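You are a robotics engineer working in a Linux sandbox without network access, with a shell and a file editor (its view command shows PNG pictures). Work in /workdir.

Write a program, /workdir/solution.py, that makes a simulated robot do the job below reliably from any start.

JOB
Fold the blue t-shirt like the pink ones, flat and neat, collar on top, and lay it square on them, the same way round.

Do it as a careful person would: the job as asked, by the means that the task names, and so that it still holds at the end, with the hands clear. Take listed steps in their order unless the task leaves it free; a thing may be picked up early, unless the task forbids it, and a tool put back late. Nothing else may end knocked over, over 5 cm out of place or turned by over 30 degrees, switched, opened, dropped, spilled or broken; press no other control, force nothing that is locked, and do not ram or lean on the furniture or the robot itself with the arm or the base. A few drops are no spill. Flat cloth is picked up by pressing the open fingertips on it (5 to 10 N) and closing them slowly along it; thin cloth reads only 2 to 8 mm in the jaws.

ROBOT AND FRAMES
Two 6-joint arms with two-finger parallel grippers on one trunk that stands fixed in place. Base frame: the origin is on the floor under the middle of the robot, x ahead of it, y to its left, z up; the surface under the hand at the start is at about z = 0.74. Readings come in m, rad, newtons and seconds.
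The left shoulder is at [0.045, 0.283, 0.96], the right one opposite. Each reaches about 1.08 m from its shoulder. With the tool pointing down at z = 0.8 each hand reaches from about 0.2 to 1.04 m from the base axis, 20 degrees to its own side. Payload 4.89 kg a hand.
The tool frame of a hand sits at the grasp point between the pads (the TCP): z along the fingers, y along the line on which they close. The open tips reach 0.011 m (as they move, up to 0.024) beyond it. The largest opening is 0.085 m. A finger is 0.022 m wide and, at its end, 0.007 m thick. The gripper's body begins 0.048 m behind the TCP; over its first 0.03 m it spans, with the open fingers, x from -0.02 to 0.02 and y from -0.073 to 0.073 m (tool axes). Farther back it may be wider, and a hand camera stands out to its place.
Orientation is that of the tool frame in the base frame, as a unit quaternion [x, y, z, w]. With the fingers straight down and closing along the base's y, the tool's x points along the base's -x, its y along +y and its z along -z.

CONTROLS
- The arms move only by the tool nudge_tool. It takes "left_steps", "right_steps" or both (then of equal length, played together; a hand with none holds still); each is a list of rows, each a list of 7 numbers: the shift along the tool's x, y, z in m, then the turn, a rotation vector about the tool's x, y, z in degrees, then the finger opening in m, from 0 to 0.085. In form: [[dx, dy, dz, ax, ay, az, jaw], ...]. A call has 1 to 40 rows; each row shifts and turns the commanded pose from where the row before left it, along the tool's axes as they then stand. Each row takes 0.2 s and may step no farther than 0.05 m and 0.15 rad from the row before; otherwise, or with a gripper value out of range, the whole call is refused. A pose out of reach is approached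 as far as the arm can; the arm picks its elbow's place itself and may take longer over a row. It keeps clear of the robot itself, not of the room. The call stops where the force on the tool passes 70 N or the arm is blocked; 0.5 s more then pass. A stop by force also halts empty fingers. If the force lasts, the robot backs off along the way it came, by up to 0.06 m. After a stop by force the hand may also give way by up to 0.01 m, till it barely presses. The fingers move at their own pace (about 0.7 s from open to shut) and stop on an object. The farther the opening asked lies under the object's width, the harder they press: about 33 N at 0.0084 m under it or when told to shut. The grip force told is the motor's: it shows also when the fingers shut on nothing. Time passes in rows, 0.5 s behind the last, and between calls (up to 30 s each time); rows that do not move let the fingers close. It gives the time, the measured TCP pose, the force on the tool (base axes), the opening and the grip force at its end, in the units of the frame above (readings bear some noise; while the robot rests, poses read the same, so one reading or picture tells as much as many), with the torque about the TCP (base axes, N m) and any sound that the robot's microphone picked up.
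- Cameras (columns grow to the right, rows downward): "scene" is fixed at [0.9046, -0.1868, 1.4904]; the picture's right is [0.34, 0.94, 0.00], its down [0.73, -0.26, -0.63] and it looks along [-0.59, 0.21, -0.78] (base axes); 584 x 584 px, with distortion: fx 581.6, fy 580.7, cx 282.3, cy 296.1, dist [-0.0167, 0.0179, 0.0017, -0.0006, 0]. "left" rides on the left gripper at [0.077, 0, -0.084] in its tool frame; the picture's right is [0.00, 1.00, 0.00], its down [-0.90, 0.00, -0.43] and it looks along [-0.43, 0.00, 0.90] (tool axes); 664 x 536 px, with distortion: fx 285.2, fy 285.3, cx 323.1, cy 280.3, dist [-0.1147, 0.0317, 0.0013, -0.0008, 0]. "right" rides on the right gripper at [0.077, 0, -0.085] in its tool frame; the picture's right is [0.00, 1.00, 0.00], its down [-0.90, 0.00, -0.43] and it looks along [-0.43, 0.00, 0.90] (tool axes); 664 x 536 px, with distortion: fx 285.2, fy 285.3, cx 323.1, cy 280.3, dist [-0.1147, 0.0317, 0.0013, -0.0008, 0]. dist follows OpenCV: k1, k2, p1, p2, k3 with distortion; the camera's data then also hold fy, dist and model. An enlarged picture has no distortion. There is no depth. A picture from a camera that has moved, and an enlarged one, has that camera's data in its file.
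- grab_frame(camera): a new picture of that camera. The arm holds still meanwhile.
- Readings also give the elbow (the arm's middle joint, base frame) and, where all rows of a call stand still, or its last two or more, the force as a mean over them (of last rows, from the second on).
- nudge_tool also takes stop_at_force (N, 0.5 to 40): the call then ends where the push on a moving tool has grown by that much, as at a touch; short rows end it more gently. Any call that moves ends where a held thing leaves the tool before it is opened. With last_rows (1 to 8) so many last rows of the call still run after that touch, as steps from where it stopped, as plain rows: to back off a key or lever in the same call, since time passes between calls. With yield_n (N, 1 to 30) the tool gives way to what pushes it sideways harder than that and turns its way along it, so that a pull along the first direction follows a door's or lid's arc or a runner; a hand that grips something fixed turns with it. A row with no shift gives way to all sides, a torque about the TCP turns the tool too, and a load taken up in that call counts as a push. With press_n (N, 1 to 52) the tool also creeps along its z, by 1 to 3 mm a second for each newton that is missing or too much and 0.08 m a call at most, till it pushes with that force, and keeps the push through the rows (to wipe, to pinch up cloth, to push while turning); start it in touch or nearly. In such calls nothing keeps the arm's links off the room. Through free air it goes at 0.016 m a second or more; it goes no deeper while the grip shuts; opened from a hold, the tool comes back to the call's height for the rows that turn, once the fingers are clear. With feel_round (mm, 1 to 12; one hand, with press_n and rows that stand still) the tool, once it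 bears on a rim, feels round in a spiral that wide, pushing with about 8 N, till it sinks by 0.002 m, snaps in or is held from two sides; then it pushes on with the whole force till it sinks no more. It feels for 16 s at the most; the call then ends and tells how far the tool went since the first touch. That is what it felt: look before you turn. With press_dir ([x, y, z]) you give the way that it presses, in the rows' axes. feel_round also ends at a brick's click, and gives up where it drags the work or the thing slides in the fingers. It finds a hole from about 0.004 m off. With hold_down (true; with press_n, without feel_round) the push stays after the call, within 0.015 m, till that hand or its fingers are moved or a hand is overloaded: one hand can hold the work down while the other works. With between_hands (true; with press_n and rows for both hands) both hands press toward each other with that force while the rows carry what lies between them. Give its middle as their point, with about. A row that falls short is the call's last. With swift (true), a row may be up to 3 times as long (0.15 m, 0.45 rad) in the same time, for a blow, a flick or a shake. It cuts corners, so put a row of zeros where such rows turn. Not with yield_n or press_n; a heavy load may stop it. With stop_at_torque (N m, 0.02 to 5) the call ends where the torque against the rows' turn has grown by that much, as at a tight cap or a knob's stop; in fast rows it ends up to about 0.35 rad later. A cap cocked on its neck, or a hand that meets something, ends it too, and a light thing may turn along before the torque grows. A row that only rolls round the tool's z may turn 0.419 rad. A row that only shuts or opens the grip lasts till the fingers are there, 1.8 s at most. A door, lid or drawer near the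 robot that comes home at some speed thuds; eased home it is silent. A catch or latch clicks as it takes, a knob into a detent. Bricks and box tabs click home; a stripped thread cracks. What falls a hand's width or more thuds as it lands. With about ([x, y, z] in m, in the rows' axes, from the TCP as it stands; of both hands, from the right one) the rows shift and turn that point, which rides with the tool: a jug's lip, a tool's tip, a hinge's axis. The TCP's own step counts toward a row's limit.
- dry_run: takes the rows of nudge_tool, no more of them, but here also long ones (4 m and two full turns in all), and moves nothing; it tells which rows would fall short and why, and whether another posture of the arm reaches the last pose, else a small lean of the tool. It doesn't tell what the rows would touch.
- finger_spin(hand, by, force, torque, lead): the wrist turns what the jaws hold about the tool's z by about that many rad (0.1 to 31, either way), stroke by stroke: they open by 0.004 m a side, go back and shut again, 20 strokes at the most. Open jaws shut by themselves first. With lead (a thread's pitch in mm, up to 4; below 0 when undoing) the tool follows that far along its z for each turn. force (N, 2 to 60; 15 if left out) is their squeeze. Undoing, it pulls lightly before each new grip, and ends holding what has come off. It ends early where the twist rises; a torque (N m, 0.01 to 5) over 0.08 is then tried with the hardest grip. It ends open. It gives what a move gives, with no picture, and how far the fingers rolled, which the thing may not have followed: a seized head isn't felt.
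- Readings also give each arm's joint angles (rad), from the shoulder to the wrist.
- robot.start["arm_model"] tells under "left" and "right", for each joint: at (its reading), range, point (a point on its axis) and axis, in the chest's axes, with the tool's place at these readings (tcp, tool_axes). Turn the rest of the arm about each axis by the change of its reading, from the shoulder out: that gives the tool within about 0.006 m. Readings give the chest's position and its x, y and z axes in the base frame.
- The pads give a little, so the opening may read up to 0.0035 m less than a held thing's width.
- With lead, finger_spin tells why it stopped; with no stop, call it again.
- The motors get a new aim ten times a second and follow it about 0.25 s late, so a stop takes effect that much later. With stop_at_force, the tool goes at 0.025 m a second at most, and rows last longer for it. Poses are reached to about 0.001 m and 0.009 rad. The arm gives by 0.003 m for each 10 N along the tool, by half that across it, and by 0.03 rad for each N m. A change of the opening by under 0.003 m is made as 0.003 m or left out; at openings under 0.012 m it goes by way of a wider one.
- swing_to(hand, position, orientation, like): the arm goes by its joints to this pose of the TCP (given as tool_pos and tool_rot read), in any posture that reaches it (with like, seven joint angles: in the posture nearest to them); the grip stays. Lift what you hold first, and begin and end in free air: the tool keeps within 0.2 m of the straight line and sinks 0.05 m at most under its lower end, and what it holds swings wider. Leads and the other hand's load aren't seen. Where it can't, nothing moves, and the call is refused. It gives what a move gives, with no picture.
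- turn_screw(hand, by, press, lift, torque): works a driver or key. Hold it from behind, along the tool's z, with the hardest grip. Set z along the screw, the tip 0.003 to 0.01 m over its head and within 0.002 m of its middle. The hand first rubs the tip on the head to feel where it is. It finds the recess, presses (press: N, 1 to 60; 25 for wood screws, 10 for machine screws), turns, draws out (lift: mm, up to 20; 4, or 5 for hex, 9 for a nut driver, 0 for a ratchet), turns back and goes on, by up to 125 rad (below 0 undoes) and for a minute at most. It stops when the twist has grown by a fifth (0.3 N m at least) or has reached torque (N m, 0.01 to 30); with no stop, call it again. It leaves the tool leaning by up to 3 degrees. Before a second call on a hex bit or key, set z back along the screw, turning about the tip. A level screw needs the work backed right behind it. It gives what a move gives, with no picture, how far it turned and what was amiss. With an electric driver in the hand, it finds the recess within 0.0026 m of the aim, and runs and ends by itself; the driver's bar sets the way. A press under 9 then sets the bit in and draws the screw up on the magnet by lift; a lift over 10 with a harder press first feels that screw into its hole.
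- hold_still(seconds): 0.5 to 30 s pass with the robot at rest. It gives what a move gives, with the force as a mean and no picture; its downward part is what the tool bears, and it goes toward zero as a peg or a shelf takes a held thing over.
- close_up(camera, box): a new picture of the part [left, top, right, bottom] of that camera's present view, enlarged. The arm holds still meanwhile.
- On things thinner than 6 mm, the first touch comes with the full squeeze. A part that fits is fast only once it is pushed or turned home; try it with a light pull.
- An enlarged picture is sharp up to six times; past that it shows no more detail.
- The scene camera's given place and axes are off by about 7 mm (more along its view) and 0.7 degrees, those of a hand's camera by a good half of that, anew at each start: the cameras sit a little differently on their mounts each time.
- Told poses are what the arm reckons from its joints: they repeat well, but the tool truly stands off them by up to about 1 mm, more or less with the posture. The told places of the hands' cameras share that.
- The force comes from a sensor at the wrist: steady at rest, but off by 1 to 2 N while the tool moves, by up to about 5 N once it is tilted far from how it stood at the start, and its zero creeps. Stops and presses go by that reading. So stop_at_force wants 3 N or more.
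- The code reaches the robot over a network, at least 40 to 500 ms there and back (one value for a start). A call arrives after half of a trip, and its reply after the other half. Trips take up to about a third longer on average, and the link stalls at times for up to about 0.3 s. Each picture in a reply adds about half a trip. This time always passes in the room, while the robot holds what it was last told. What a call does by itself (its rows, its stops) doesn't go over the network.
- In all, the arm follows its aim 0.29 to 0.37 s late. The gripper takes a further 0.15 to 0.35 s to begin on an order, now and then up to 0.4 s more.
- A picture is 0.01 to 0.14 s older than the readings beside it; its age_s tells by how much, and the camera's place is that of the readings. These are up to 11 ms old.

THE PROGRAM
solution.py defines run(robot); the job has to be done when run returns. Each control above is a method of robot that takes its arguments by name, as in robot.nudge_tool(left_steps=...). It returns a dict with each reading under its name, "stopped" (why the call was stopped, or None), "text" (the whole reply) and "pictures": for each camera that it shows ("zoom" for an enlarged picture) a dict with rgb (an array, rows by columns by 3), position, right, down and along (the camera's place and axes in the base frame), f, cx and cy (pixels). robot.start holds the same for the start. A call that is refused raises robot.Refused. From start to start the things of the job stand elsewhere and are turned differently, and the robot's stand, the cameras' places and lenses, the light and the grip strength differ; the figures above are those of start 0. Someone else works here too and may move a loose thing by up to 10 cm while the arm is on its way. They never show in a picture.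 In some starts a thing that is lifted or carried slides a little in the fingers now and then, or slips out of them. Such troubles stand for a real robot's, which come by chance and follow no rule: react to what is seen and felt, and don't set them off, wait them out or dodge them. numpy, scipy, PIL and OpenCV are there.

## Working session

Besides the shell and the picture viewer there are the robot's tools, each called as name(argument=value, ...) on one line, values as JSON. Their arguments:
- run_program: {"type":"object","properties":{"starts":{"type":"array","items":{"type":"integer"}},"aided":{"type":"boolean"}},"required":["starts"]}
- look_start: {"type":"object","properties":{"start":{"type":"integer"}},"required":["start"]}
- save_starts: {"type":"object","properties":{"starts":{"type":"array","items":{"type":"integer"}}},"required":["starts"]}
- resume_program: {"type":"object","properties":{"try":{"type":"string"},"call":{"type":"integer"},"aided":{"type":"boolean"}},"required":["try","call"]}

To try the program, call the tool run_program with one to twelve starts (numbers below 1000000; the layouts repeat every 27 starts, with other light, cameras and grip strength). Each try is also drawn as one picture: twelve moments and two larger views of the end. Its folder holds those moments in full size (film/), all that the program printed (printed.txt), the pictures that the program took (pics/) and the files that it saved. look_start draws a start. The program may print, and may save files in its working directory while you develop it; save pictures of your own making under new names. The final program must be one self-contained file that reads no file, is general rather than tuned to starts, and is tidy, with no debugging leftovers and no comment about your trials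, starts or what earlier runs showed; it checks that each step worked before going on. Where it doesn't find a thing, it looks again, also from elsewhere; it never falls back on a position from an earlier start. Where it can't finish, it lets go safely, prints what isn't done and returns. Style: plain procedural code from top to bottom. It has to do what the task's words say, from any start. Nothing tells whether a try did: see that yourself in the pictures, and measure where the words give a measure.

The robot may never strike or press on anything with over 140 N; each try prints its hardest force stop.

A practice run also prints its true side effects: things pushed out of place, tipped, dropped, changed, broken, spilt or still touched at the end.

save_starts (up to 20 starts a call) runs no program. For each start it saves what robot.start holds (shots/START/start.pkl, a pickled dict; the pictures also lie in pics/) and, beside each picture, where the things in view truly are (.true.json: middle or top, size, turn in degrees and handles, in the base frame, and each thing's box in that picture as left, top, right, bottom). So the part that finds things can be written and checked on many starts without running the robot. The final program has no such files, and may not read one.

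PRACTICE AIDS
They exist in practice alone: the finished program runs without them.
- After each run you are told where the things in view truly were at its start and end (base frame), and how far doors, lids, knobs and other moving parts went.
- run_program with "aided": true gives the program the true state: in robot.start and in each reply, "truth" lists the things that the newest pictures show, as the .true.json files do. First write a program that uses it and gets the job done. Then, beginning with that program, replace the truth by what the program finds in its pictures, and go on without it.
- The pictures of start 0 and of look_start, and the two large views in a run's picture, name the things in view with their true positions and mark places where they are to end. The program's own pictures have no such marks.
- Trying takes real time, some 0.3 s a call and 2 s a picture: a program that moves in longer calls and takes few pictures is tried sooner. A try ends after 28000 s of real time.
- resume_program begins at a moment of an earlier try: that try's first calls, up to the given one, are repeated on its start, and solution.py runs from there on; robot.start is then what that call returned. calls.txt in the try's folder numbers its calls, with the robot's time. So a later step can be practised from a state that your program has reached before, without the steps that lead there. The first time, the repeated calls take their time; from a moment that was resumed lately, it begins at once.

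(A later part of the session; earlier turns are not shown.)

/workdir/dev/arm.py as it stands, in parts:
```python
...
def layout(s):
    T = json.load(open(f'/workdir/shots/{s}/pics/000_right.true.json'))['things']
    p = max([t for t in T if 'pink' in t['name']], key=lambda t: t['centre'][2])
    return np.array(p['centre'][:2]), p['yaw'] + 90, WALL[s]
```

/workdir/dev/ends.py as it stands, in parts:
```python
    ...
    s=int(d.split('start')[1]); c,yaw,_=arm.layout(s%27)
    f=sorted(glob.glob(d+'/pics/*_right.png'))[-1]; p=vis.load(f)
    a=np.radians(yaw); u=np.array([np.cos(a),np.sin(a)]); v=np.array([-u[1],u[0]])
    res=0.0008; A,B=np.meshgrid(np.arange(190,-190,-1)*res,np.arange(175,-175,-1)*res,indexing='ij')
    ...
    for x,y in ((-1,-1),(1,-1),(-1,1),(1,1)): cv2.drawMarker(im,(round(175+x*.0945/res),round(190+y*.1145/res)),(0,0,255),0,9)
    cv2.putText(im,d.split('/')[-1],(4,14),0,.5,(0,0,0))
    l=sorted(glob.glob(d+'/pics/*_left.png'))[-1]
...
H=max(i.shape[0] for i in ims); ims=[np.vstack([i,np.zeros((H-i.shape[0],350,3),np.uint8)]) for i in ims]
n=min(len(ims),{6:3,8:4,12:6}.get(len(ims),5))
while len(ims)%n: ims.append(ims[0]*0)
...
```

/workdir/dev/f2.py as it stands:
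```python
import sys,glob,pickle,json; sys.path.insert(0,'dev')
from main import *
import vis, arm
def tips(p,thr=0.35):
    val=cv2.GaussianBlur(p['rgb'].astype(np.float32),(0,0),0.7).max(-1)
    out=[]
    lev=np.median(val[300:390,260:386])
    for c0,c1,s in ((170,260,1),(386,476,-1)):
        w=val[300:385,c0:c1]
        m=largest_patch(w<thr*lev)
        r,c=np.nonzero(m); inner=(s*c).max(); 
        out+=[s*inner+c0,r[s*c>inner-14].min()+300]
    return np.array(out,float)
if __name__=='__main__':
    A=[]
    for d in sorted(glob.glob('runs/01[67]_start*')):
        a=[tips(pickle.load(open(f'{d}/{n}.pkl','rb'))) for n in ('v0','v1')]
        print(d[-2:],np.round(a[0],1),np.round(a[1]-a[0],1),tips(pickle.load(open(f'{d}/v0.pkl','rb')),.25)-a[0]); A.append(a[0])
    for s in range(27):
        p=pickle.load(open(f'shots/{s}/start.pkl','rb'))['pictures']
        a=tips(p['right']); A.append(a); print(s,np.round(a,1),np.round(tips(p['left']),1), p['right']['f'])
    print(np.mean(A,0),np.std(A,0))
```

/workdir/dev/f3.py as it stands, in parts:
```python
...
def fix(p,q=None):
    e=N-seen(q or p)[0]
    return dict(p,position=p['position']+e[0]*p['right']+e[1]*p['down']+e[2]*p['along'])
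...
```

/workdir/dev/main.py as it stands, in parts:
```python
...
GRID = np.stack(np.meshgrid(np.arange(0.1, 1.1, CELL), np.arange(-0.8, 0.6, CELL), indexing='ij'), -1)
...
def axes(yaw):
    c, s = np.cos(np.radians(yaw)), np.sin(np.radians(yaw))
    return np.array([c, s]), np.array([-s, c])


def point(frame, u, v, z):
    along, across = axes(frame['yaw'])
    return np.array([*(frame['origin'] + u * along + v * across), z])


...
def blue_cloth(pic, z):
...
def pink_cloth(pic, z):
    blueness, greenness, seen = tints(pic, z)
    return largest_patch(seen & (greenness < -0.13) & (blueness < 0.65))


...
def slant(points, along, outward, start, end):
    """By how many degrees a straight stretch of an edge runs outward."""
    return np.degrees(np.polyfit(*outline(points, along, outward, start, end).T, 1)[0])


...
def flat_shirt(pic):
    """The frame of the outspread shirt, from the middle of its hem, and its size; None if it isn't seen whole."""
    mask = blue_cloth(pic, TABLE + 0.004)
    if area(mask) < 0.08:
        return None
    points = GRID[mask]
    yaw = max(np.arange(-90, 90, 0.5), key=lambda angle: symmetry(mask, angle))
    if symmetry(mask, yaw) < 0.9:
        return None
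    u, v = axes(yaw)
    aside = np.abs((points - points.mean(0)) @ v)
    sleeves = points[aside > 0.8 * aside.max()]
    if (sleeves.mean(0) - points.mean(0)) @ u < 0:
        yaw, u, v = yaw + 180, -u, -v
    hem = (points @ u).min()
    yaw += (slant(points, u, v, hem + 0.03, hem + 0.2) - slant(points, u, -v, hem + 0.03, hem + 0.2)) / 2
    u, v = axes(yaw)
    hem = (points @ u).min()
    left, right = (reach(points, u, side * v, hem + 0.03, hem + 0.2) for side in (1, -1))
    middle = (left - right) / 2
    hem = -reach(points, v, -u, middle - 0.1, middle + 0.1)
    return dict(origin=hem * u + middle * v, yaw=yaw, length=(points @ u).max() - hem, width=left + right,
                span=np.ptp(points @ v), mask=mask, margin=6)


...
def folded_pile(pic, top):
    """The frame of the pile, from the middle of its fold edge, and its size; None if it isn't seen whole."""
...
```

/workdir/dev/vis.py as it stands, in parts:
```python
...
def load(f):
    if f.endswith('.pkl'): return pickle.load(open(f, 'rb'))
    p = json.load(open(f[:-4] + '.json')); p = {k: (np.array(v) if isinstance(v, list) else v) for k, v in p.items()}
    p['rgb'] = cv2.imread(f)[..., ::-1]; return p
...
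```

View /workdir/dev/m2.png

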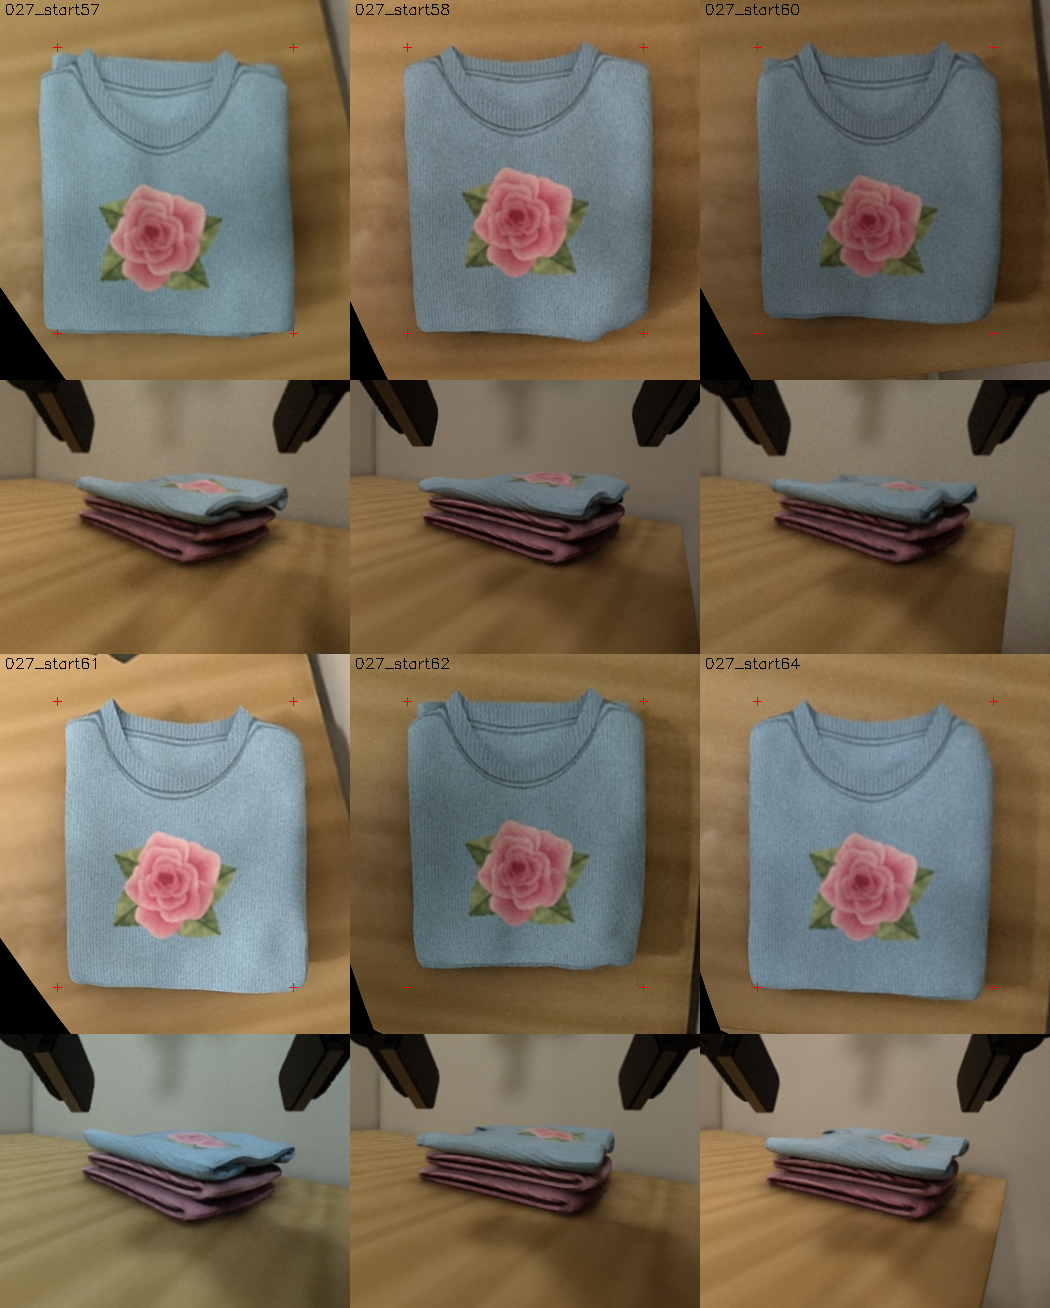

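View /workdir/dev/m.png

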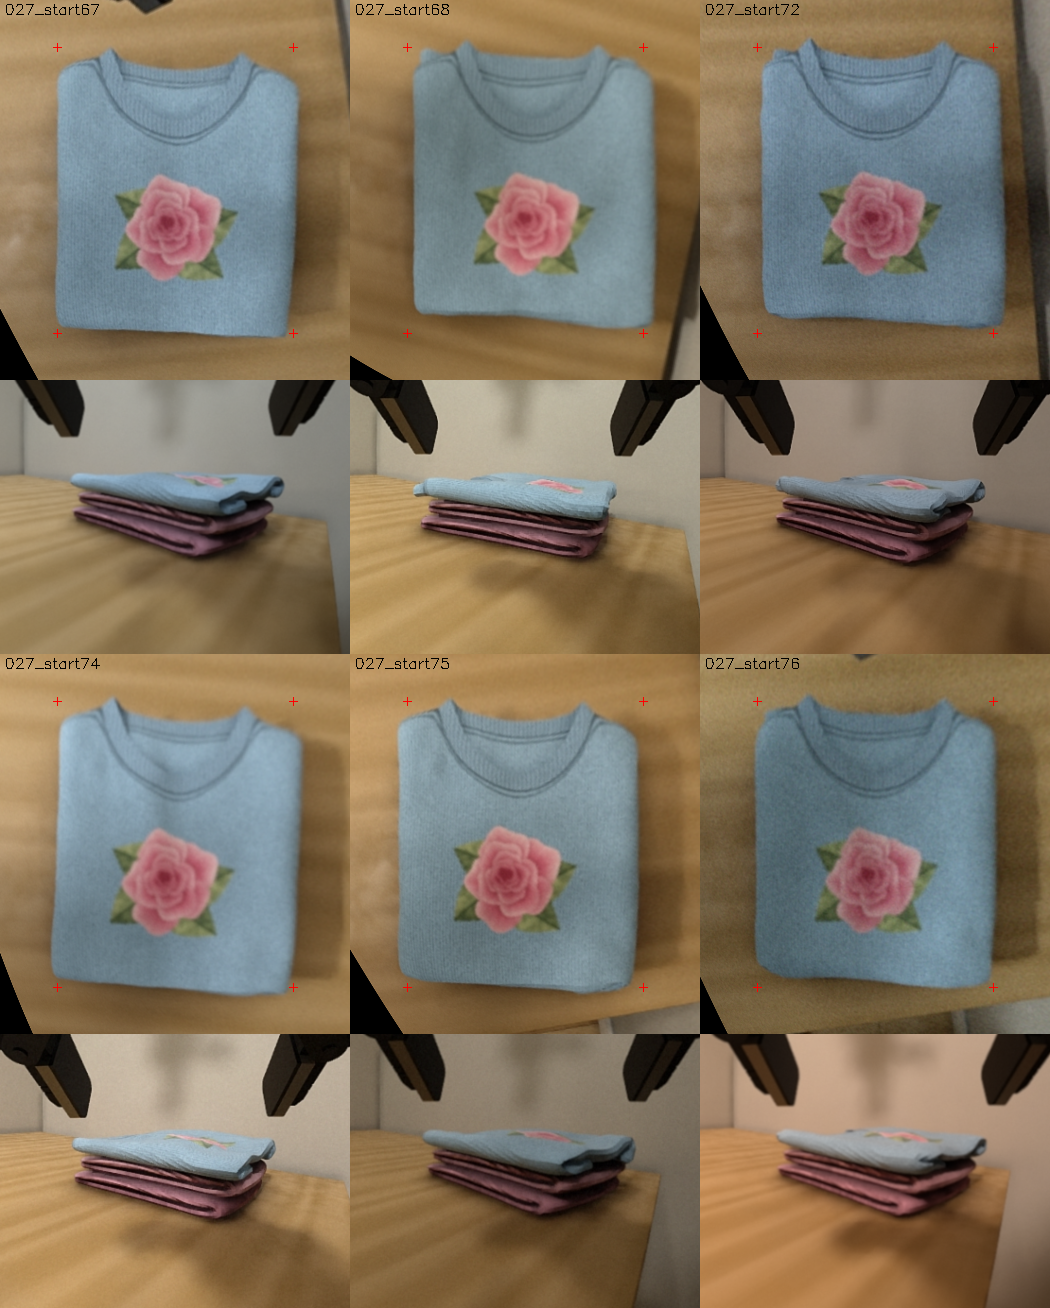

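```bash
cd /workdir && cat > dev/f6.py <<'EOF'
import sys,glob,pickle,json; sys.path.insert(0,'dev')
from main import *
import vis, arm
from f3 import fix
R=[]
for d in sorted(glob.glob('runs/02[367]_start*')):
    s=int(d.split('start')[1]); c,yaw,w=arm.layout(s%27); U,V=axes(yaw); o=c-U*.1145
    fs=sorted(glob.glob(d+'/pics/*_right.png')); q=vis.load(fs[1]); row=[]
    for k in (5,8):
        p=fix(vis.load(fs[k]),q); b=folded_pile(p,0.782)
        if not b: row+=[np.nan]*6; continue
        P=GRID[pink_cloth(p,.776)]; u,v=axes(b['yaw']); n=b['origin']@u; m=b['origin']@v; y=b['yaw']-yaw
        org=point(b,0,(0.18-b['width'])/2,0)[:2]-o
        row+=[y,y+slant(P,u,v,n+.03,n+.18),y-slant(P,u,-v,n+.03,n+.18),y+slant(P,v,-u,m-.07,m+.07),1e3*org@U,1e3*org@V]
    R.append(row); print(s,' '.join('%5.1f'%x for x in row))
print('  ',' '.join('%5.1f'%x for x in np.nanmean(R,0))); print('  ',' '.join('%5.1f'%x for x in np.nanstd(R,0)))
EOF
python3 dev/f6.py
```

```text
56   0.5   1.1  -0.8   0.6   3.3  -1.0  -1.0   1.2  -0.6   0.4   2.9   0.3
63   0.2   0.3  -0.3   0.1   1.0   1.2  -0.3  -5.7   0.4   0.2   1.2   2.2
66   0.3   0.9  -0.3   0.3   2.8   1.3  -0.9   0.2  -0.3  -0.2   4.2   4.6
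69  -1.3  -0.4  -1.9  -1.2   5.2   3.6  -1.9  -1.2  -1.9  -1.3   1.9   6.3
71  -0.3   0.3  -0.9  -0.5   0.2   3.7  -0.2  -0.2  -0.2  -0.2   0.3   1.2
80  -0.3   0.3  -1.5   0.1   2.3  -1.0  -1.8  -7.8  -1.2   0.1   3.7   0.7
55   0.4  -0.0  -0.9  -0.1   1.8  -0.8   2.0   1.9  -0.1   0.5  -3.4  -7.7
57   1.0   1.3  -0.0   0.8   3.1   0.2   0.1  -6.6  -0.4   0.4   6.4   4.3
59  -0.5  -0.1  -1.2  -0.4   7.1   2.7  -1.5  -2.0  -1.4  -0.7   5.0   6.1
63   0.2   0.3  -0.4   0.3   1.1   0.7  -0.3  -3.5   0.3   0.5   1.1   2.2
65  -0.2   0.3  -0.4   0.4   1.3   4.7  -0.2  -0.2  -0.3   0.2   0.6   6.7
66   0.3   0.8  -0.6   0.1   2.8   1.2  -1.1   0.0  -0.5  -0.0   3.6   4.9
70   0.2   0.5  -0.7  -0.4   3.1   1.7  -0.4  -0.2  -0.8  -0.1   0.8   4.7
73   0.3   0.6  -0.5   0.2   0.9   2.0  -0.2  -3.7  -0.3   0.2   2.2   4.8
57   1.0   1.3  -0.2   1.1   3.5   0.5  -0.3  -3.8  -0.3   0.5   6.7   5.3
58   1.3   0.8  -0.5   0.1   0.4  -4.7   0.6  -4.1   0.5   1.0  -1.0  -6.2
60   1.1   1.0  -0.2   1.3   4.8  -0.4   0.5  -5.5   0.0   0.7   5.9   0.7
61   0.7   0.9  -0.3   0.8   2.2  -2.8   0.5   0.1   0.3   0.6   5.1  -4.0
62   0.7   0.4  -1.0  -0.2   4.6  -1.1   0.9   5.3  -0.9   0.4   6.4  -2.6
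64  -0.3   0.3  -0.8  -0.7   2.6   2.9  -0.3  -0.3  -0.6  -0.4   3.0   2.5
67   0.7   0.7  -0.2   0.6   1.1   0.0   0.3   0.4   0.3   0.5   2.0   1.2
68   0.3   0.9  -0.3   0.4   5.4   0.5  -0.3  -0.3  -0.8   0.0   6.0   5.2
72   1.4   0.9   0.2   1.2   5.5  -1.8   2.2   6.9   0.7   1.8   6.7  -5.5
74  -2.0   0.0  -1.3  -1.0   4.6   4.8   0.4  -4.0  -0.7  -0.4   0.1   0.6
75   0.3   0.0  -0.9   0.0   0.5   2.2   0.5   1.5  -0.4   0.4  -0.4   2.0
76   0.9   0.7  -0.6   0.8   2.7  -0.0   0.9  -2.9  -0.4   0.5   4.5  -0.5
     0.3   0.5  -0.6   0.2   2.8   0.8  -0.1  -1.3  -0.4   0.2   2.9   1.5
     0.8   0.4   0.5   0.6   1.8   2.2   1.0   3.4   0.6   0.6   2.7   3.9
```

```bash
cd /workdir && python3 - <<'EOF'
s=open('dev/main.py').read()
s=s.replace('''        yaw, u, v = yaw + 180, -u, -v
    near, far = (points @ u).min(), (points @ u).max()
''','''        yaw, u, v = yaw + 180, -u, -v
    near, middle = (points @ u).min(), (points @ v).mean()
    yaw += (slant(points, v, -u, middle - 0.07, middle + 0.07) - slant(points, u, -v, near + 0.03, near + 0.18)) / 2
    u, v = axes(yaw)
    near, far = (points @ u).min(), (points @ u).max()
''')
open('dev/main.py','w').write(s)
EOF
python3 dev/f6.py | tail -8; cp dev/main.py solution.py; cp dev/main.py dev/main_v4.py; awk 'length>120' solution.py
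python3 - <<'EOF'
s=open('/workdir/dev/ends.py').read()
s=s.replace("import vis, arm","import vis, arm, main as M\nfrom f3 import fix")
s=s.replace("p=vis.load(f)\n","p=fix(vis.load(f),vis.load(sorted(glob.glob(d+'/pics/*_right.png'))[1]))\n")
s=s.replace("    cv2.putText(im,d","    P=M.GRID[M.blue_cloth(p,0.794)]-c; U,V=P@u*1e3,P@v*1e3\n    if len(P): print(s,'beyond true box: fold %3.0f collar %3.0f left %3.0f right %3.0f size %.0f x %.0f'%(-U.min()-114.5,U.max()-114.5,V.max()-94.5,-V.min()-94.5,np.ptp(U),np.ptp(V)))\n    cv2.putText(im,d")
s=s.replace("{6:3,8:4,12:6}","{6:3,8:4,12:4}")
open('/workdir/dev/ends.py','w').write(s)
EOF
python3 dev/ends.py runs/027_start{57,61}
```

```text
67   0.2   0.8  -0.2   0.4   1.1   1.1   0.3   0.4   0.3   0.5   2.0   1.2
68   0.0   0.9  -0.3   0.4   5.4   0.8  -0.4  -0.3  -0.8   0.1   6.0   5.3
72   0.7   1.0  -0.0   0.9   5.2  -0.3   0.9   6.8   0.4   1.3   6.7  -2.8
74  -1.2   0.0  -1.3  -0.8   4.2   3.7  -0.5  -3.3  -0.7  -0.4   0.3   2.8
75  -0.4   0.0  -0.9  -0.3   0.5   4.0  -0.1   1.4  -0.4   0.2  -0.6   3.2
76   0.1   0.7  -0.7   0.7   2.7   1.7   0.1  -2.8  -0.4   0.5   4.4   1.3
    -0.2   0.5  -0.7   0.1   2.8   1.9  -0.1  -1.3  -0.4   0.2   2.9   1.8
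     0.5   0.4   0.5   0.6   1.8   1.7   0.5   3.4   0.6   0.5   2.7   3.2
57 beyond true box: fold   2 collar  -6 left   7 right   5 size 225 x 201
61 beyond true box: fold   4 collar   3 left  -5 right  11 size 235 x 195
```

run_program(starts=[1080,2162,3255,4336,5417,6499,7583,8665,9746,10804,21607,32413])

```text
start 1080: the program ran to its end; ended at 99 s after 52 calls; force stops 0; side effects: none; picture: runs/028_start1080/film.png
truly, at the start (base frame, m): blue t-shirt middle [0.599, -0.039, 0.742], its own corners (two of the hem, then the upper outer ends) [[0.341, 0.082, 0.742], [0.402, -0.245, 0.742], [0.759, -0.265, 0.743], [0.665, 0.23, 0.743]], the middle of its top edge [0.798, -0.001, 0.742], 100% lying open; folded pink t-shirt middle [0.577, -0.392, 0.771], turned -111.0 degrees; folded pink t-shirt middle [0.587, -0.388, 0.75], turned -114.0 degrees; floral cloth middle [0.844, 0.425, 0.766], its own corners [[0.887, 0.38, 0.74], [0.797, 0.286, 0.758], [0.712, 0.505, 0.74], [0.859, 0.607, 0.74]], 29% lying open
truly, at the end (base frame, m): blue t-shirt middle [0.57, -0.39, 0.793], its own corners (two of the hem, then the upper outer ends) [[0.687, -0.395, 0.783], [0.658, -0.431, 0.783], [0.609, -0.352, 0.783], [0.574, -0.441, 0.792]], the middle of its top edge [0.675, -0.427, 0.791], 28% lying open; folded pink t-shirt middle [0.587, -0.388, 0.75], turned -114.0 degrees
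The blue shirt lies folded on the pile.

start 2162: the program ran to its end; ended at 94 s after 52 calls; force stops 0; side effects: none; picture: runs/028_start2162/film.png
truly, at the start (base frame, m): blue t-shirt middle [0.632, -0.141, 0.742], its own corners (two of the hem, then the upper outer ends) [[0.378, -0.012, 0.742], [0.429, -0.341, 0.742], [0.784, -0.372, 0.743], [0.706, 0.126, 0.743]], the middle of its top edge [0.833, -0.109, 0.742], 100% lying open; folded pink t-shirt middle [0.583, -0.486, 0.771], turned -97.0 degrees; folded pink t-shirt middle [0.593, -0.489, 0.75], turned -99.0 degrees; floral cloth middle [0.894, 0.325, 0.766], its own corners [[0.937, 0.281, 0.74], [0.847, 0.187, 0.758], [0.762, 0.405, 0.74], [0.909, 0.507, 0.74]], 29% lying open
truly, at the end (base frame, m): blue t-shirt middle [0.573, -0.488, 0.792], its own corners (two of the hem, then the upper outer ends) [[0.679, -0.482, 0.783], [0.663, -0.517, 0.783], [0.6, -0.446, 0.783], [0.604, -0.543, 0.791]], the middle of its top edge [0.686, -0.498, 0.79], 28% lying open; folded pink t-shirt middle [0.583, -0.486, 0.771], turned -97.0 degrees; folded pink t-shirt middle [0.593, -0.489, 0.75], turned -99.0 degrees
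The blue shirt lies folded on the pile.

start 3255: the program ran to its end; ended at 101 s after 52 calls; force stops 0; side effects: none; picture: runs/028_start3255/film.png
truly, at the start (base frame, m): blue t-shirt middle [0.601, -0.003, 0.742], its own corners (two of the hem, then the upper outer ends) [[0.348, 0.128, 0.742], [0.396, -0.202, 0.742], [0.751, -0.236, 0.743], [0.678, 0.263, 0.743]], the middle of its top edge [0.802, 0.027, 0.742], 100% lying open; folded pink t-shirt middle [0.622, -0.397, 0.771], turned -79.0 degrees; folded pink t-shirt middle [0.633, -0.385, 0.75], turned -82.0 degrees
truly, at the end (base frame, m): blue t-shirt middle [0.612, -0.398, 0.792], its own corners (two of the hem, then the upper outer ends) [[0.717, -0.35, 0.783], [0.7, -0.396, 0.783], [0.626, -0.351, 0.783], [0.653, -0.436, 0.791]], the middle of its top edge [0.724, -0.377, 0.787], 29% lying open; folded pink t-shirt middle [0.622, -0.397, 0.771], turned -79.0 degrees; folded pink t-shirt middle [0.633, -0.385, 0.75], turned -82.0 degrees
The blue shirt lies folded on the pile.

start 4336: the program ran to its end; ended at 115 s after 52 calls; force stops 0; side effects: none; picture: runs/028_start4336/film.png
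truly, at the start (base frame, m): blue t-shirt middle [0.599, -0.024, 0.742], its own corners (two of the hem, then the upper outer ends) [[0.358, 0.129, 0.742], [0.378, -0.203, 0.742], [0.728, -0.269, 0.743], [0.699, 0.235, 0.743]], the middle of its top edge [0.802, -0.012, 0.742], 100% lying open; folded pink t-shirt middle [0.506, -0.39, 0.771], turned -62.0 degrees; folded pink t-shirt middle [0.513, -0.385, 0.75], turned -64.0 degrees; floral cloth middle [0.844, 0.425, 0.766], its own corners [[0.887, 0.38, 0.74], [0.797, 0.286, 0.758], [0.712, 0.505, 0.74], [0.859, 0.607, 0.74]], 29% lying open
truly, at the end (base frame, m): blue t-shirt middle [0.497, -0.396, 0.792], its own corners (two of the hem, then the upper outer ends) [[0.585, -0.314, 0.783], [0.591, -0.368, 0.783], [0.486, -0.357, 0.782], [0.542, -0.424, 0.791]], the middle of its top edge [0.595, -0.343, 0.793], 29% lying open; folded pink t-shirt middle [0.507, -0.389, 0.771], turned -62.0 degrees; folded pink t-shirt middle [0.513, -0.385, 0.75], turned -64.0 degrees
The blue shirt lies folded on the pile.

start 5417: the program ran to its end; ended at 99 s after 52 calls; force stops 0; side effects: none; picture: runs/028_start5417/film.png
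truly, at the start (base frame, m): blue t-shirt middle [0.615, -0.019, 0.742], its own corners (two of the hem, then the upper outer ends) [[0.37, 0.126, 0.742], [0.399, -0.205, 0.742], [0.751, -0.261, 0.743], [0.707, 0.242, 0.743]], the middle of its top edge [0.817, -0.001, 0.742], 100% lying open; folded pink t-shirt middle [0.525, -0.381, 0.771], turned -59.0 degrees; folded pink t-shirt middle [0.531, -0.376, 0.75], turned -62.0 degrees; floral cloth middle [0.844, 0.425, 0.766], its own corners [[0.887, 0.381, 0.74], [0.797, 0.287, 0.758], [0.712, 0.505, 0.74], [0.859, 0.607, 0.74]], 29% lying open
truly, at the end (base frame, m): blue t-shirt middle [0.515, -0.387, 0.793], its own corners (two of the hem, then the upper outer ends) [[0.601, -0.307, 0.784], [0.607, -0.355, 0.783], [0.508, -0.344, 0.783], [0.556, -0.416, 0.791]], the middle of its top edge [0.609, -0.329, 0.79], 28% lying open; folded pink t-shirt middle [0.525, -0.38, 0.771], turned -59.0 degrees; folded pink t-shirt middle [0.531, -0.376, 0.75], turned -62.0 degrees
The blue shirt lies folded on the pile.

start 6499: the program ran to its end; ended at 117 s after 52 calls; force stops 0; side effects: none; picture: runs/028_start6499/film.png
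truly, at the start (base frame, m): blue t-shirt middle [0.64, -0.092, 0.742], its own corners (two of the hem, then the upper outer ends) [[0.389, 0.043, 0.742], [0.432, -0.287, 0.742], [0.787, -0.327, 0.743], [0.721, 0.173, 0.743]], the middle of its top edge [0.841, -0.065, 0.742], 100% lying open; folded pink t-shirt middle [0.542, -0.481, 0.771], turned -99.0 degrees; folded pink t-shirt middle [0.552, -0.484, 0.75], turned -102.0 degrees
truly, at the end (base frame, m): blue t-shirt middle [0.523, -0.479, 0.792], its own corners (two of the hem, then the upper outer ends) [[0.625, -0.475, 0.783], [0.6, -0.502, 0.783], [0.549, -0.443, 0.783], [0.544, -0.522, 0.79]], the middle of its top edge [0.635, -0.496, 0.784], 28% lying open; folded pink t-shirt middle [0.546, -0.481, 0.771], turned -98.0 degrees; folded pink t-shirt middle [0.552, -0.484, 0.75], turned -102.0 degrees
The blue shirt lies folded on the pile.

start 7583: the program ran to its end; ended at 125 s after 52 calls; force stops 0; side effects: none; picture: runs/028_start7583/film.png
truly, at the start (base frame, m): blue t-shirt middle [0.665, -0.038, 0.742], its own corners (two of the hem, then the upper outer ends) [[0.412, 0.094, 0.742], [0.46, -0.236, 0.742], [0.814, -0.271, 0.743], [0.743, 0.228, 0.743]], the middle of its top edge [0.866, -0.009, 0.742], 100% lying open; folded pink t-shirt middle [0.625, -0.439, 0.771], turned -95.0 degrees; folded pink t-shirt middle [0.635, -0.44, 0.75], turned -97.0 degrees
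truly, at the end (base frame, m): blue t-shirt middle [0.616, -0.44, 0.793], its own corners (two of the hem, then the upper outer ends) [[0.721, -0.427, 0.784], [0.698, -0.457, 0.783], [0.635, -0.401, 0.783], [0.641, -0.486, 0.791]], the middle of its top edge [0.73, -0.445, 0.784], 29% lying open; folded pink t-shirt middle [0.625, -0.439, 0.771], turned -94.0 degrees; folded pink t-shirt middle [0.635, -0.44, 0.75], turned -97.0 degrees
The blue shirt lies folded on the pile.

start 8665: the program ran to its end; ended at 107 s after 52 calls; force stops 0; side effects: none; picture: runs/028_start8665/film.png
truly, at the start (base frame, m): blue t-shirt middle [0.503, -0.117, 0.742], its own corners (two of the hem, then the upper outer ends) [[0.251, 0.016, 0.742], [0.297, -0.314, 0.742], [0.652, -0.351, 0.743], [0.582, 0.149, 0.743]], the middle of its top edge [0.704, -0.089, 0.742], 100% lying open; folded pink t-shirt middle [0.371, -0.53, 0.771], turned -78.0 degrees; floral cloth middle [0.744, 0.325, 0.766], its own corners [[0.787, 0.28, 0.74], [0.697, 0.186, 0.758], [0.612, 0.405, 0.74], [0.759, 0.507, 0.74]], 29% lying open; folded pink t-shirt middle [0.382, -0.517, 0.75], turned -81.0 degrees
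truly, at the end (base frame, m): blue t-shirt middle [0.36, -0.529, 0.793], its own corners (two of the hem, then the upper outer ends) [[0.46, -0.482, 0.783], [0.447, -0.524, 0.783], [0.366, -0.484, 0.783], [0.399, -0.57, 0.791]], the middle of its top edge [0.472, -0.505, 0.785], 29% lying open; folded pink t-shirt middle [0.372, -0.53, 0.771], turned -78.0 degrees; folded pink t-shirt middle [0.382, -0.518, 0.75], turned -81.0 degrees
The blue shirt lies folded on the pile.

start 9746: the program ran to its end; ended at 104 s after 52 calls; force stops 0; side effects: none; picture: runs/028_start9746/film.png
truly, at the start (base frame, m): blue t-shirt middle [0.504, -0.129, 0.742], its own corners (two of the hem, then the upper outer ends) [[0.242, -0.017, 0.742], [0.314, -0.342, 0.742], [0.671, -0.351, 0.743], [0.561, 0.142, 0.743]], the middle of its top edge [0.702, -0.086, 0.742], 100% lying open; folded pink t-shirt middle [0.506, -0.532, 0.771], turned -96.0 degrees; folded pink t-shirt middle [0.516, -0.536, 0.75], turned -99.0 degrees; floral cloth middle [0.744, 0.325, 0.766], its own corners [[0.787, 0.281, 0.74], [0.697, 0.187, 0.758], [0.612, 0.405, 0.74], [0.759, 0.507, 0.74]], 29% lying open
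truly, at the end (base frame, m): blue t-shirt middle [0.496, -0.533, 0.793], its own corners (two of the hem, then the upper outer ends) [[0.609, -0.517, 0.785], [0.587, -0.56, 0.783], [0.521, -0.487, 0.783], [0.526, -0.587, 0.792]], the middle of its top edge [0.609, -0.542, 0.789], 27% lying open; folded pink t-shirt middle [0.506, -0.533, 0.771], turned -96.0 degrees; folded pink t-shirt middle [0.516, -0.536, 0.75], turned -99.0 degrees; floral cloth middle [0.744, 0.325, 0.766], its own corners [[0.787, 0.281, 0.74], [0.697, 0.187, 0.758], [0.612, 0.405, 0.74], [0.759, 0.507, 0.74]], 29% lying open
The blue shirt lies folded on the pile.

start 10804: the program ran to its end; ended at 107 s after 52 calls; force stops 0; side effects: none; picture: runs/028_start10804/film.png
truly, at the start (base frame, m): blue t-shirt middle [0.6, -0.007, 0.742], its own corners (two of the hem, then the upper outer ends) [[0.347, 0.125, 0.742], [0.394, -0.204, 0.742], [0.749, -0.24, 0.743], [0.678, 0.259, 0.743]], the middle of its top edge [0.801, 0.022, 0.742], 100% lying open; folded pink t-shirt middle [0.504, -0.403, 0.771], turned -95.0 degrees; folded pink t-shirt middle [0.514, -0.405, 0.75], turned -97.0 degrees; floral cloth middle [0.844, 0.425, 0.766], its own corners [[0.887, 0.381, 0.74], [0.797, 0.287, 0.758], [0.712, 0.505, 0.74], [0.859, 0.607, 0.74]], 29% lying open
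truly, at the end (base frame, m): blue t-shirt middle [0.49, -0.403, 0.792], its own corners (two of the hem, then the upper outer ends) [[0.606, -0.392, 0.783], [0.582, -0.426, 0.783], [0.503, -0.366, 0.783], [0.512, -0.45, 0.791]], the middle of its top edge [0.6, -0.409, 0.79], 29% lying open; folded pink t-shirt middle [0.504, -0.404, 0.771], turned -95.0 degrees; folded pink t-shirt middle [0.514, -0.405, 0.75], turned -97.0 degrees
The blue shirt lies folded on the pile.

start 21607: the program ran to its end; ended at 113 s after 52 calls; force stops 0; side effects: none; picture: runs/028_start21607/film.png
truly, at the start (base frame, m): blue t-shirt middle [0.61, -0.028, 0.742], its own corners (two of the hem, then the upper outer ends) [[0.353, 0.096, 0.742], [0.411, -0.232, 0.742], [0.767, -0.256, 0.743], [0.679, 0.241, 0.743]], the middle of its top edge [0.81, 0.007, 0.742], 100% lying open; folded pink t-shirt middle [0.538, -0.417, 0.771], turned -104.0 degrees; folded pink t-shirt middle [0.548, -0.418, 0.75], turned -106.0 degrees; floral cloth middle [0.844, 0.425, 0.766], its own corners [[0.887, 0.381, 0.74], [0.797, 0.287, 0.758], [0.712, 0.505, 0.74], [0.859, 0.607, 0.74]], 29% lying open
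truly, at the end (base frame, m): blue t-shirt middle [0.526, -0.416, 0.792], its own corners (two of the hem, then the upper outer ends) [[0.639, -0.41, 0.783], [0.605, -0.447, 0.783], [0.558, -0.378, 0.783], [0.545, -0.467, 0.791]], the middle of its top edge [0.638, -0.442, 0.79], 29% lying open; folded pink t-shirt middle [0.539, -0.417, 0.771], turned -104.0 degrees; folded pink t-shirt middle [0.548, -0.418, 0.75], turned -106.0 degrees
The blue shirt lies folded on the pile.

start 32413: the program ran to its end; ended at 111 s after 52 calls; force stops 0; side effects: none; picture: runs/028_start32413/film.png
truly, at the start (base frame, m): blue t-shirt middle [0.604, -0.02, 0.742], its own corners (two of the hem, then the upper outer ends) [[0.354, 0.118, 0.742], [0.394, -0.213, 0.742], [0.748, -0.257, 0.743], [0.688, 0.244, 0.743]], the middle of its top edge [0.806, 0.004, 0.742], 100% lying open; folded pink t-shirt middle [0.501, -0.406, 0.771], turned -98.0 degrees; floral cloth middle [0.844, 0.425, 0.766], its own corners [[0.887, 0.38, 0.74], [0.797, 0.286, 0.758], [0.712, 0.505, 0.74], [0.859, 0.607, 0.74]], 29% lying open; folded pink t-shirt middle [0.511, -0.41, 0.75], turned -100.0 degrees
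truly, at the end (base frame, m): blue t-shirt middle [0.49, -0.407, 0.792], its own corners (two of the hem, then the upper outer ends) [[0.598, -0.396, 0.783], [0.572, -0.427, 0.783], [0.515, -0.364, 0.783], [0.524, -0.459, 0.791]], the middle of its top edge [0.602, -0.418, 0.785], 28% lying open
The blue shirt lies folded on the pile.
```

```bash
cd /workdir && cmp solution.py dev/main.py && echo same; python3 dev/ends.py runs/028_start{1080,2162,3255,4336,5417,6499,7583,8665,9746,10804,21607,32413}
```

```text
same
1080 beyond true box: fold   1 collar   3 left   3 right   2 size 232 x 194
2162 beyond true box: fold   1 collar   1 left  -3 right   8 size 231 x 194
3255 beyond true box: fold   5 collar   1 left   7 right  -0 size 235 x 196
4336 beyond true box: fold   1 collar   2 left   3 right   7 size 232 x 199
5417 beyond true box: fold   5 collar  -1 left   3 right   6 size 232 x 198
6499 beyond true box: fold   7 collar  -9 left   4 right   5 size 227 x 198
7583 beyond true box: fold  -2 collar   0 left   3 right   9 size 228 x 201
8665 beyond true box: fold   6 collar   1 left   8 right   0 size 237 x 198
9746 beyond true box: fold   3 collar   3 left   1 right   1 size 235 x 191
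10804 beyond true box: fold   0 collar  -3 left   4 right   5 size 226 x 198
21607 beyond true box: fold   4 collar   2 left   5 right   3 size 235 x 197
32413 beyond true box: fold   4 collar  -3 left   3 right   4 size 230 x 195
```

View /workdir/dev/m.png

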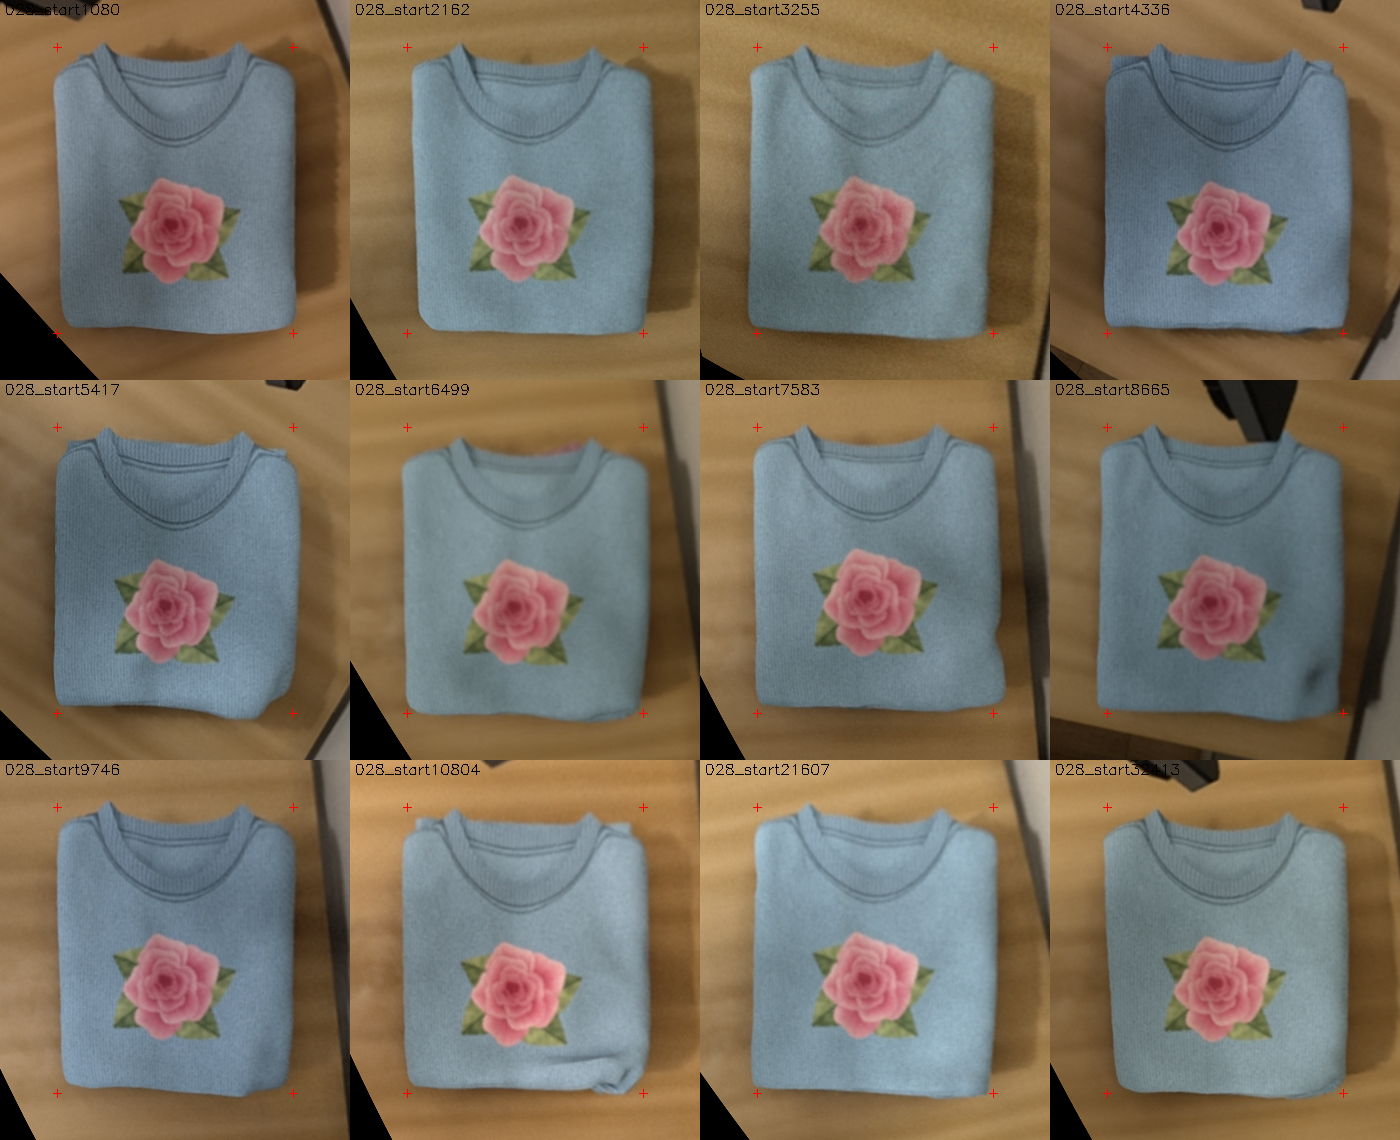

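```bash
cd /workdir && ls runs/028_start10804/film runs/028_start10804/pics | tr '\n' ' '; echo; cut -c1-150 runs/028_start10804/calls.txt | tail -32; cat dev/hm.py | head -40; cat dev/x0.py
```

```text
runs/028_start10804/film: 00_0s.png 01_9s.png 02_26s.png 03_33s.png 04_47s.png 05_52s.png 06_67s.png 07_74s.png 08_86s.png 09_91s.png 10_103s.png 11_107s.png  runs/028_start10804/pics: 000_left.json 000_left.png 000_right.json 000_right.png 000_scene.json 000_scene.png 002_right.json 002_right.png 004_right.json 004_right.png 009_left.json 009_left.png 010_right.json 010_right.png 018_right.json 018_right.png 024_right.json 024_right.png 027_right.json 027_right.png 032_left.json 032_left.png 033_right.json 033_right.png 039_right.json 039_right.png 067_right.json 067_right.png 
21 46.8 s grab_frame
22 50.8 s nudge_tool
23 52.0 s nudge_tool
24 53.4 s nudge_tool
25 53.6 s grab_frame
26 54.0 s grab_frame
27 61.6 s nudge_tool
28 64.6 s nudge_tool
29 67.0 s nudge_tool
30 67.2 s grab_frame
31 69.0 s nudge_tool
32 72.0 s nudge_tool
33 74.2 s nudge_tool
34 75.8 s nudge_tool
35 77.6 s nudge_tool
36 79.4 s nudge_tool
37 82.5 s nudge_tool
38 85.7 s nudge_tool
39 88.2 s nudge_tool
40 89.8 s nudge_tool
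41 91.4 s nudge_tool
42 92.6 s nudge_tool
43 94.2 s nudge_tool
44 95.8 s nudge_tool
45 97.5 s nudge_tool
46 98.7 s nudge_tool
47 99.9 s nudge_tool
48 101.5 s nudge_tool
49 103.1 s nudge_tool
50 104.3 s nudge_tool
51 106.3 s nudge_tool
52 106.5 s grab_frame
import sys,glob,cv2,numpy as np
sys.path.insert(0,'dev'); import vis, arm
from main import colours_at
def heights(fa,fb):
    s=int(fa.split('start')[1].split('/')[0]); c,yaw,_=arm.layout(s%27)
    a=np.radians(yaw); u=np.array([np.cos(a),np.sin(a)]); v=np.array([-u[1],u[0]])
    A,B=np.meshgrid(np.arange(130,-130,-1)*.001,np.arange(115,-115,-1)*.001,indexing='ij'); P=c+A[...,None]*u+B[...,None]*v
    pa,pb=vis.load(fa),vis.load(fb); Z=np.arange(0.775,0.845,0.001); S=[]
    def g(p,z):
        x=np.log(colours_at(p,P,z).sum(-1)+4); x=x-cv2.GaussianBlur(x,(0,0),3); return x/np.sqrt(cv2.GaussianBlur(x*x,(0,0),5)+1e-6)
    S=np.array([cv2.GaussianBlur(g(pa,z)*g(pb,z),(0,0),6) for z in Z]); H=(Z[S.argmax(0)]-0.782)*1000
    return cv2.medianBlur(H.astype(np.float32),5),colours_at(pb,P,0.8)
if __name__=='__main__':
    fs=sys.argv[1:]; ims=[]
    for fa,fb in zip(fs[::2],fs[1::2]):
        H,rgb=heights(fa,fb); im=cv2.applyColorMap(np.clip(H*255/45,0,255).astype(np.uint8),cv2.COLORMAP_TURBO); im=cv2.resize(im,None,fx=1.6,fy=1.6)
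        for i in range(30,240,25):
            for j in range(35,200,26): cv2.putText(im,'%d'%H[i,j],(int(j*1.6)-8,int(i*1.6)+4),0,.4,(0,0,0))
        ims.append(np.vstack([im,cv2.resize(rgb[...,::-1].astype(np.uint8),None,fx=1.6,fy=1.6)]))
    cv2.imwrite('dev/m.png',np.hstack(ims))


# ---- experiment helpers
def T(tag, pile):
    b = [t for t in now.get('truth') or [] if t['name'].startswith('blue')]
    if b:
        u, v = axes(pile['yaw']); t = b[0]
        P = np.array(t['own_corners'] + [t['neck']]) - [*pile['c'], 0.782]
        print('  T', tag, ' '.join('%s(%d,%d,%d)' % (n, 1e3 * q[:2] @ u, 1e3 * q[:2] @ v, 1e3 * q[2]) for n, q in zip(('hL', 'hR', 'sR', 'sL', 'neck'), P)), 'top %d' % (1e3 * (t['top_z'] - 0.782)))
def top_view(robot, pile, tag):
    move(robot, [over_pile(pile, 0.13, -0.04, 0.99, OPEN)]); picture(robot, 'right'); T(tag, pile)
def side_view(robot, pile):
    c = pile['c']
    move(robot, [{'right': ([*(c + [0.08, 0.05]), 1.12], tip_pose('right')[1], OPEN)}])
    move(robot, [{'left': ([*(c + [-0.2, 0.04]), 0.83], leaned(pointing_down(-40), axes(-40)[0], 50), OPEN)}])
    picture(robot, 'left')
P77 = dict(origin=np.array([0.514, -0.431]), yaw=-4.8, length=0.217, width=0.179, top=0.783, c=np.array([0.625, -0.439]))
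P54 = dict(origin=np.array([0.475, -0.355]), yaw=-20.4, length=0.217, width=0.18, top=0.783, c=np.array([0.577, -0.392]))
def K(fr, v, z, ll, lr, sp, jaw=SHUT, U=(0.022, 0.178), dz=0, dv=0):
    al, ac = axes(fr['yaw'])
    return {h: (point(fr, u, v + dv * s, z + dz * s), leaned(leaned(pointing_down(fr['yaw']), al, a), -ac, l), jaw) for (h, s), u, a, l in zip(SIDES.items(), U, sp, (ll, lr))}
def W(): return '%.1f/%.1f F %s %s' % (1e3 * now['left_width'], 1e3 * now['right_width'], now['left_force'], now['right_force'])
def pats(robot, pile, spots, z=0.008):
    for u, v in spots:
        above = over_pile(pile, u, v, pile['top'] + 0.06, SHUT)
        move(robot, [above]); move(robot, [over_pile(pile, u, v, pile['top'] + z, SHUT), above], 0.015)
def release(robot, pile, edge, sp, U=(0.022, 0.178)):
    top = pile['top']
    move(robot, [K(pile, edge + v, top + z, 55, l, sp, LOOSE, U) for v, z, l in [(-0.012, 0.022, 40), (-0.012, 0.022, 40), (0.033, 0.057, 40), (0.1, 0.15, 30)]], 0.02)
    tip, turn = tip_pose('left')
    move(robot, [{'left': (tip + [0, 0.15, 0.04], turn, OPEN)}, {'left': ([0.45, 0.2, 1.03], pointing_down(), OPEN)}])
def stereo(robot, pile, tag):
    R = leaned(pointing_down(), (0, -1), 25)
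    for u in (0.2, 0.1):
        move(robot, [{'right': (point(pile, u, -0.02, 0.95), R, OPEN)}]); picture(robot, 'right')
    T(tag, pile)
def firm(robot, pile, spots, force, jaw=SHUT):
    for u, v in spots:
        above = over_pile(pile, u, v, pile['top'] + 0.06, jaw)
        move(robot, [above]); move(robot, [over_pile(pile, u, v, pile['top'] + 0.012, jaw)], 0.015)
        play(robot, {'right': [[0, 0, 0, 0, 0, 0, jaw]] * 4}, press_n=force, press_dir=[*map(float, tip_pose('right')[1].inv().apply([0, 0, -1]))])
        print(u, v, now['right_force'], round(tip_pose('right')[0][2] - 0.782, 4), now['stopped'])
        move(robot, [above], 0.03)
```

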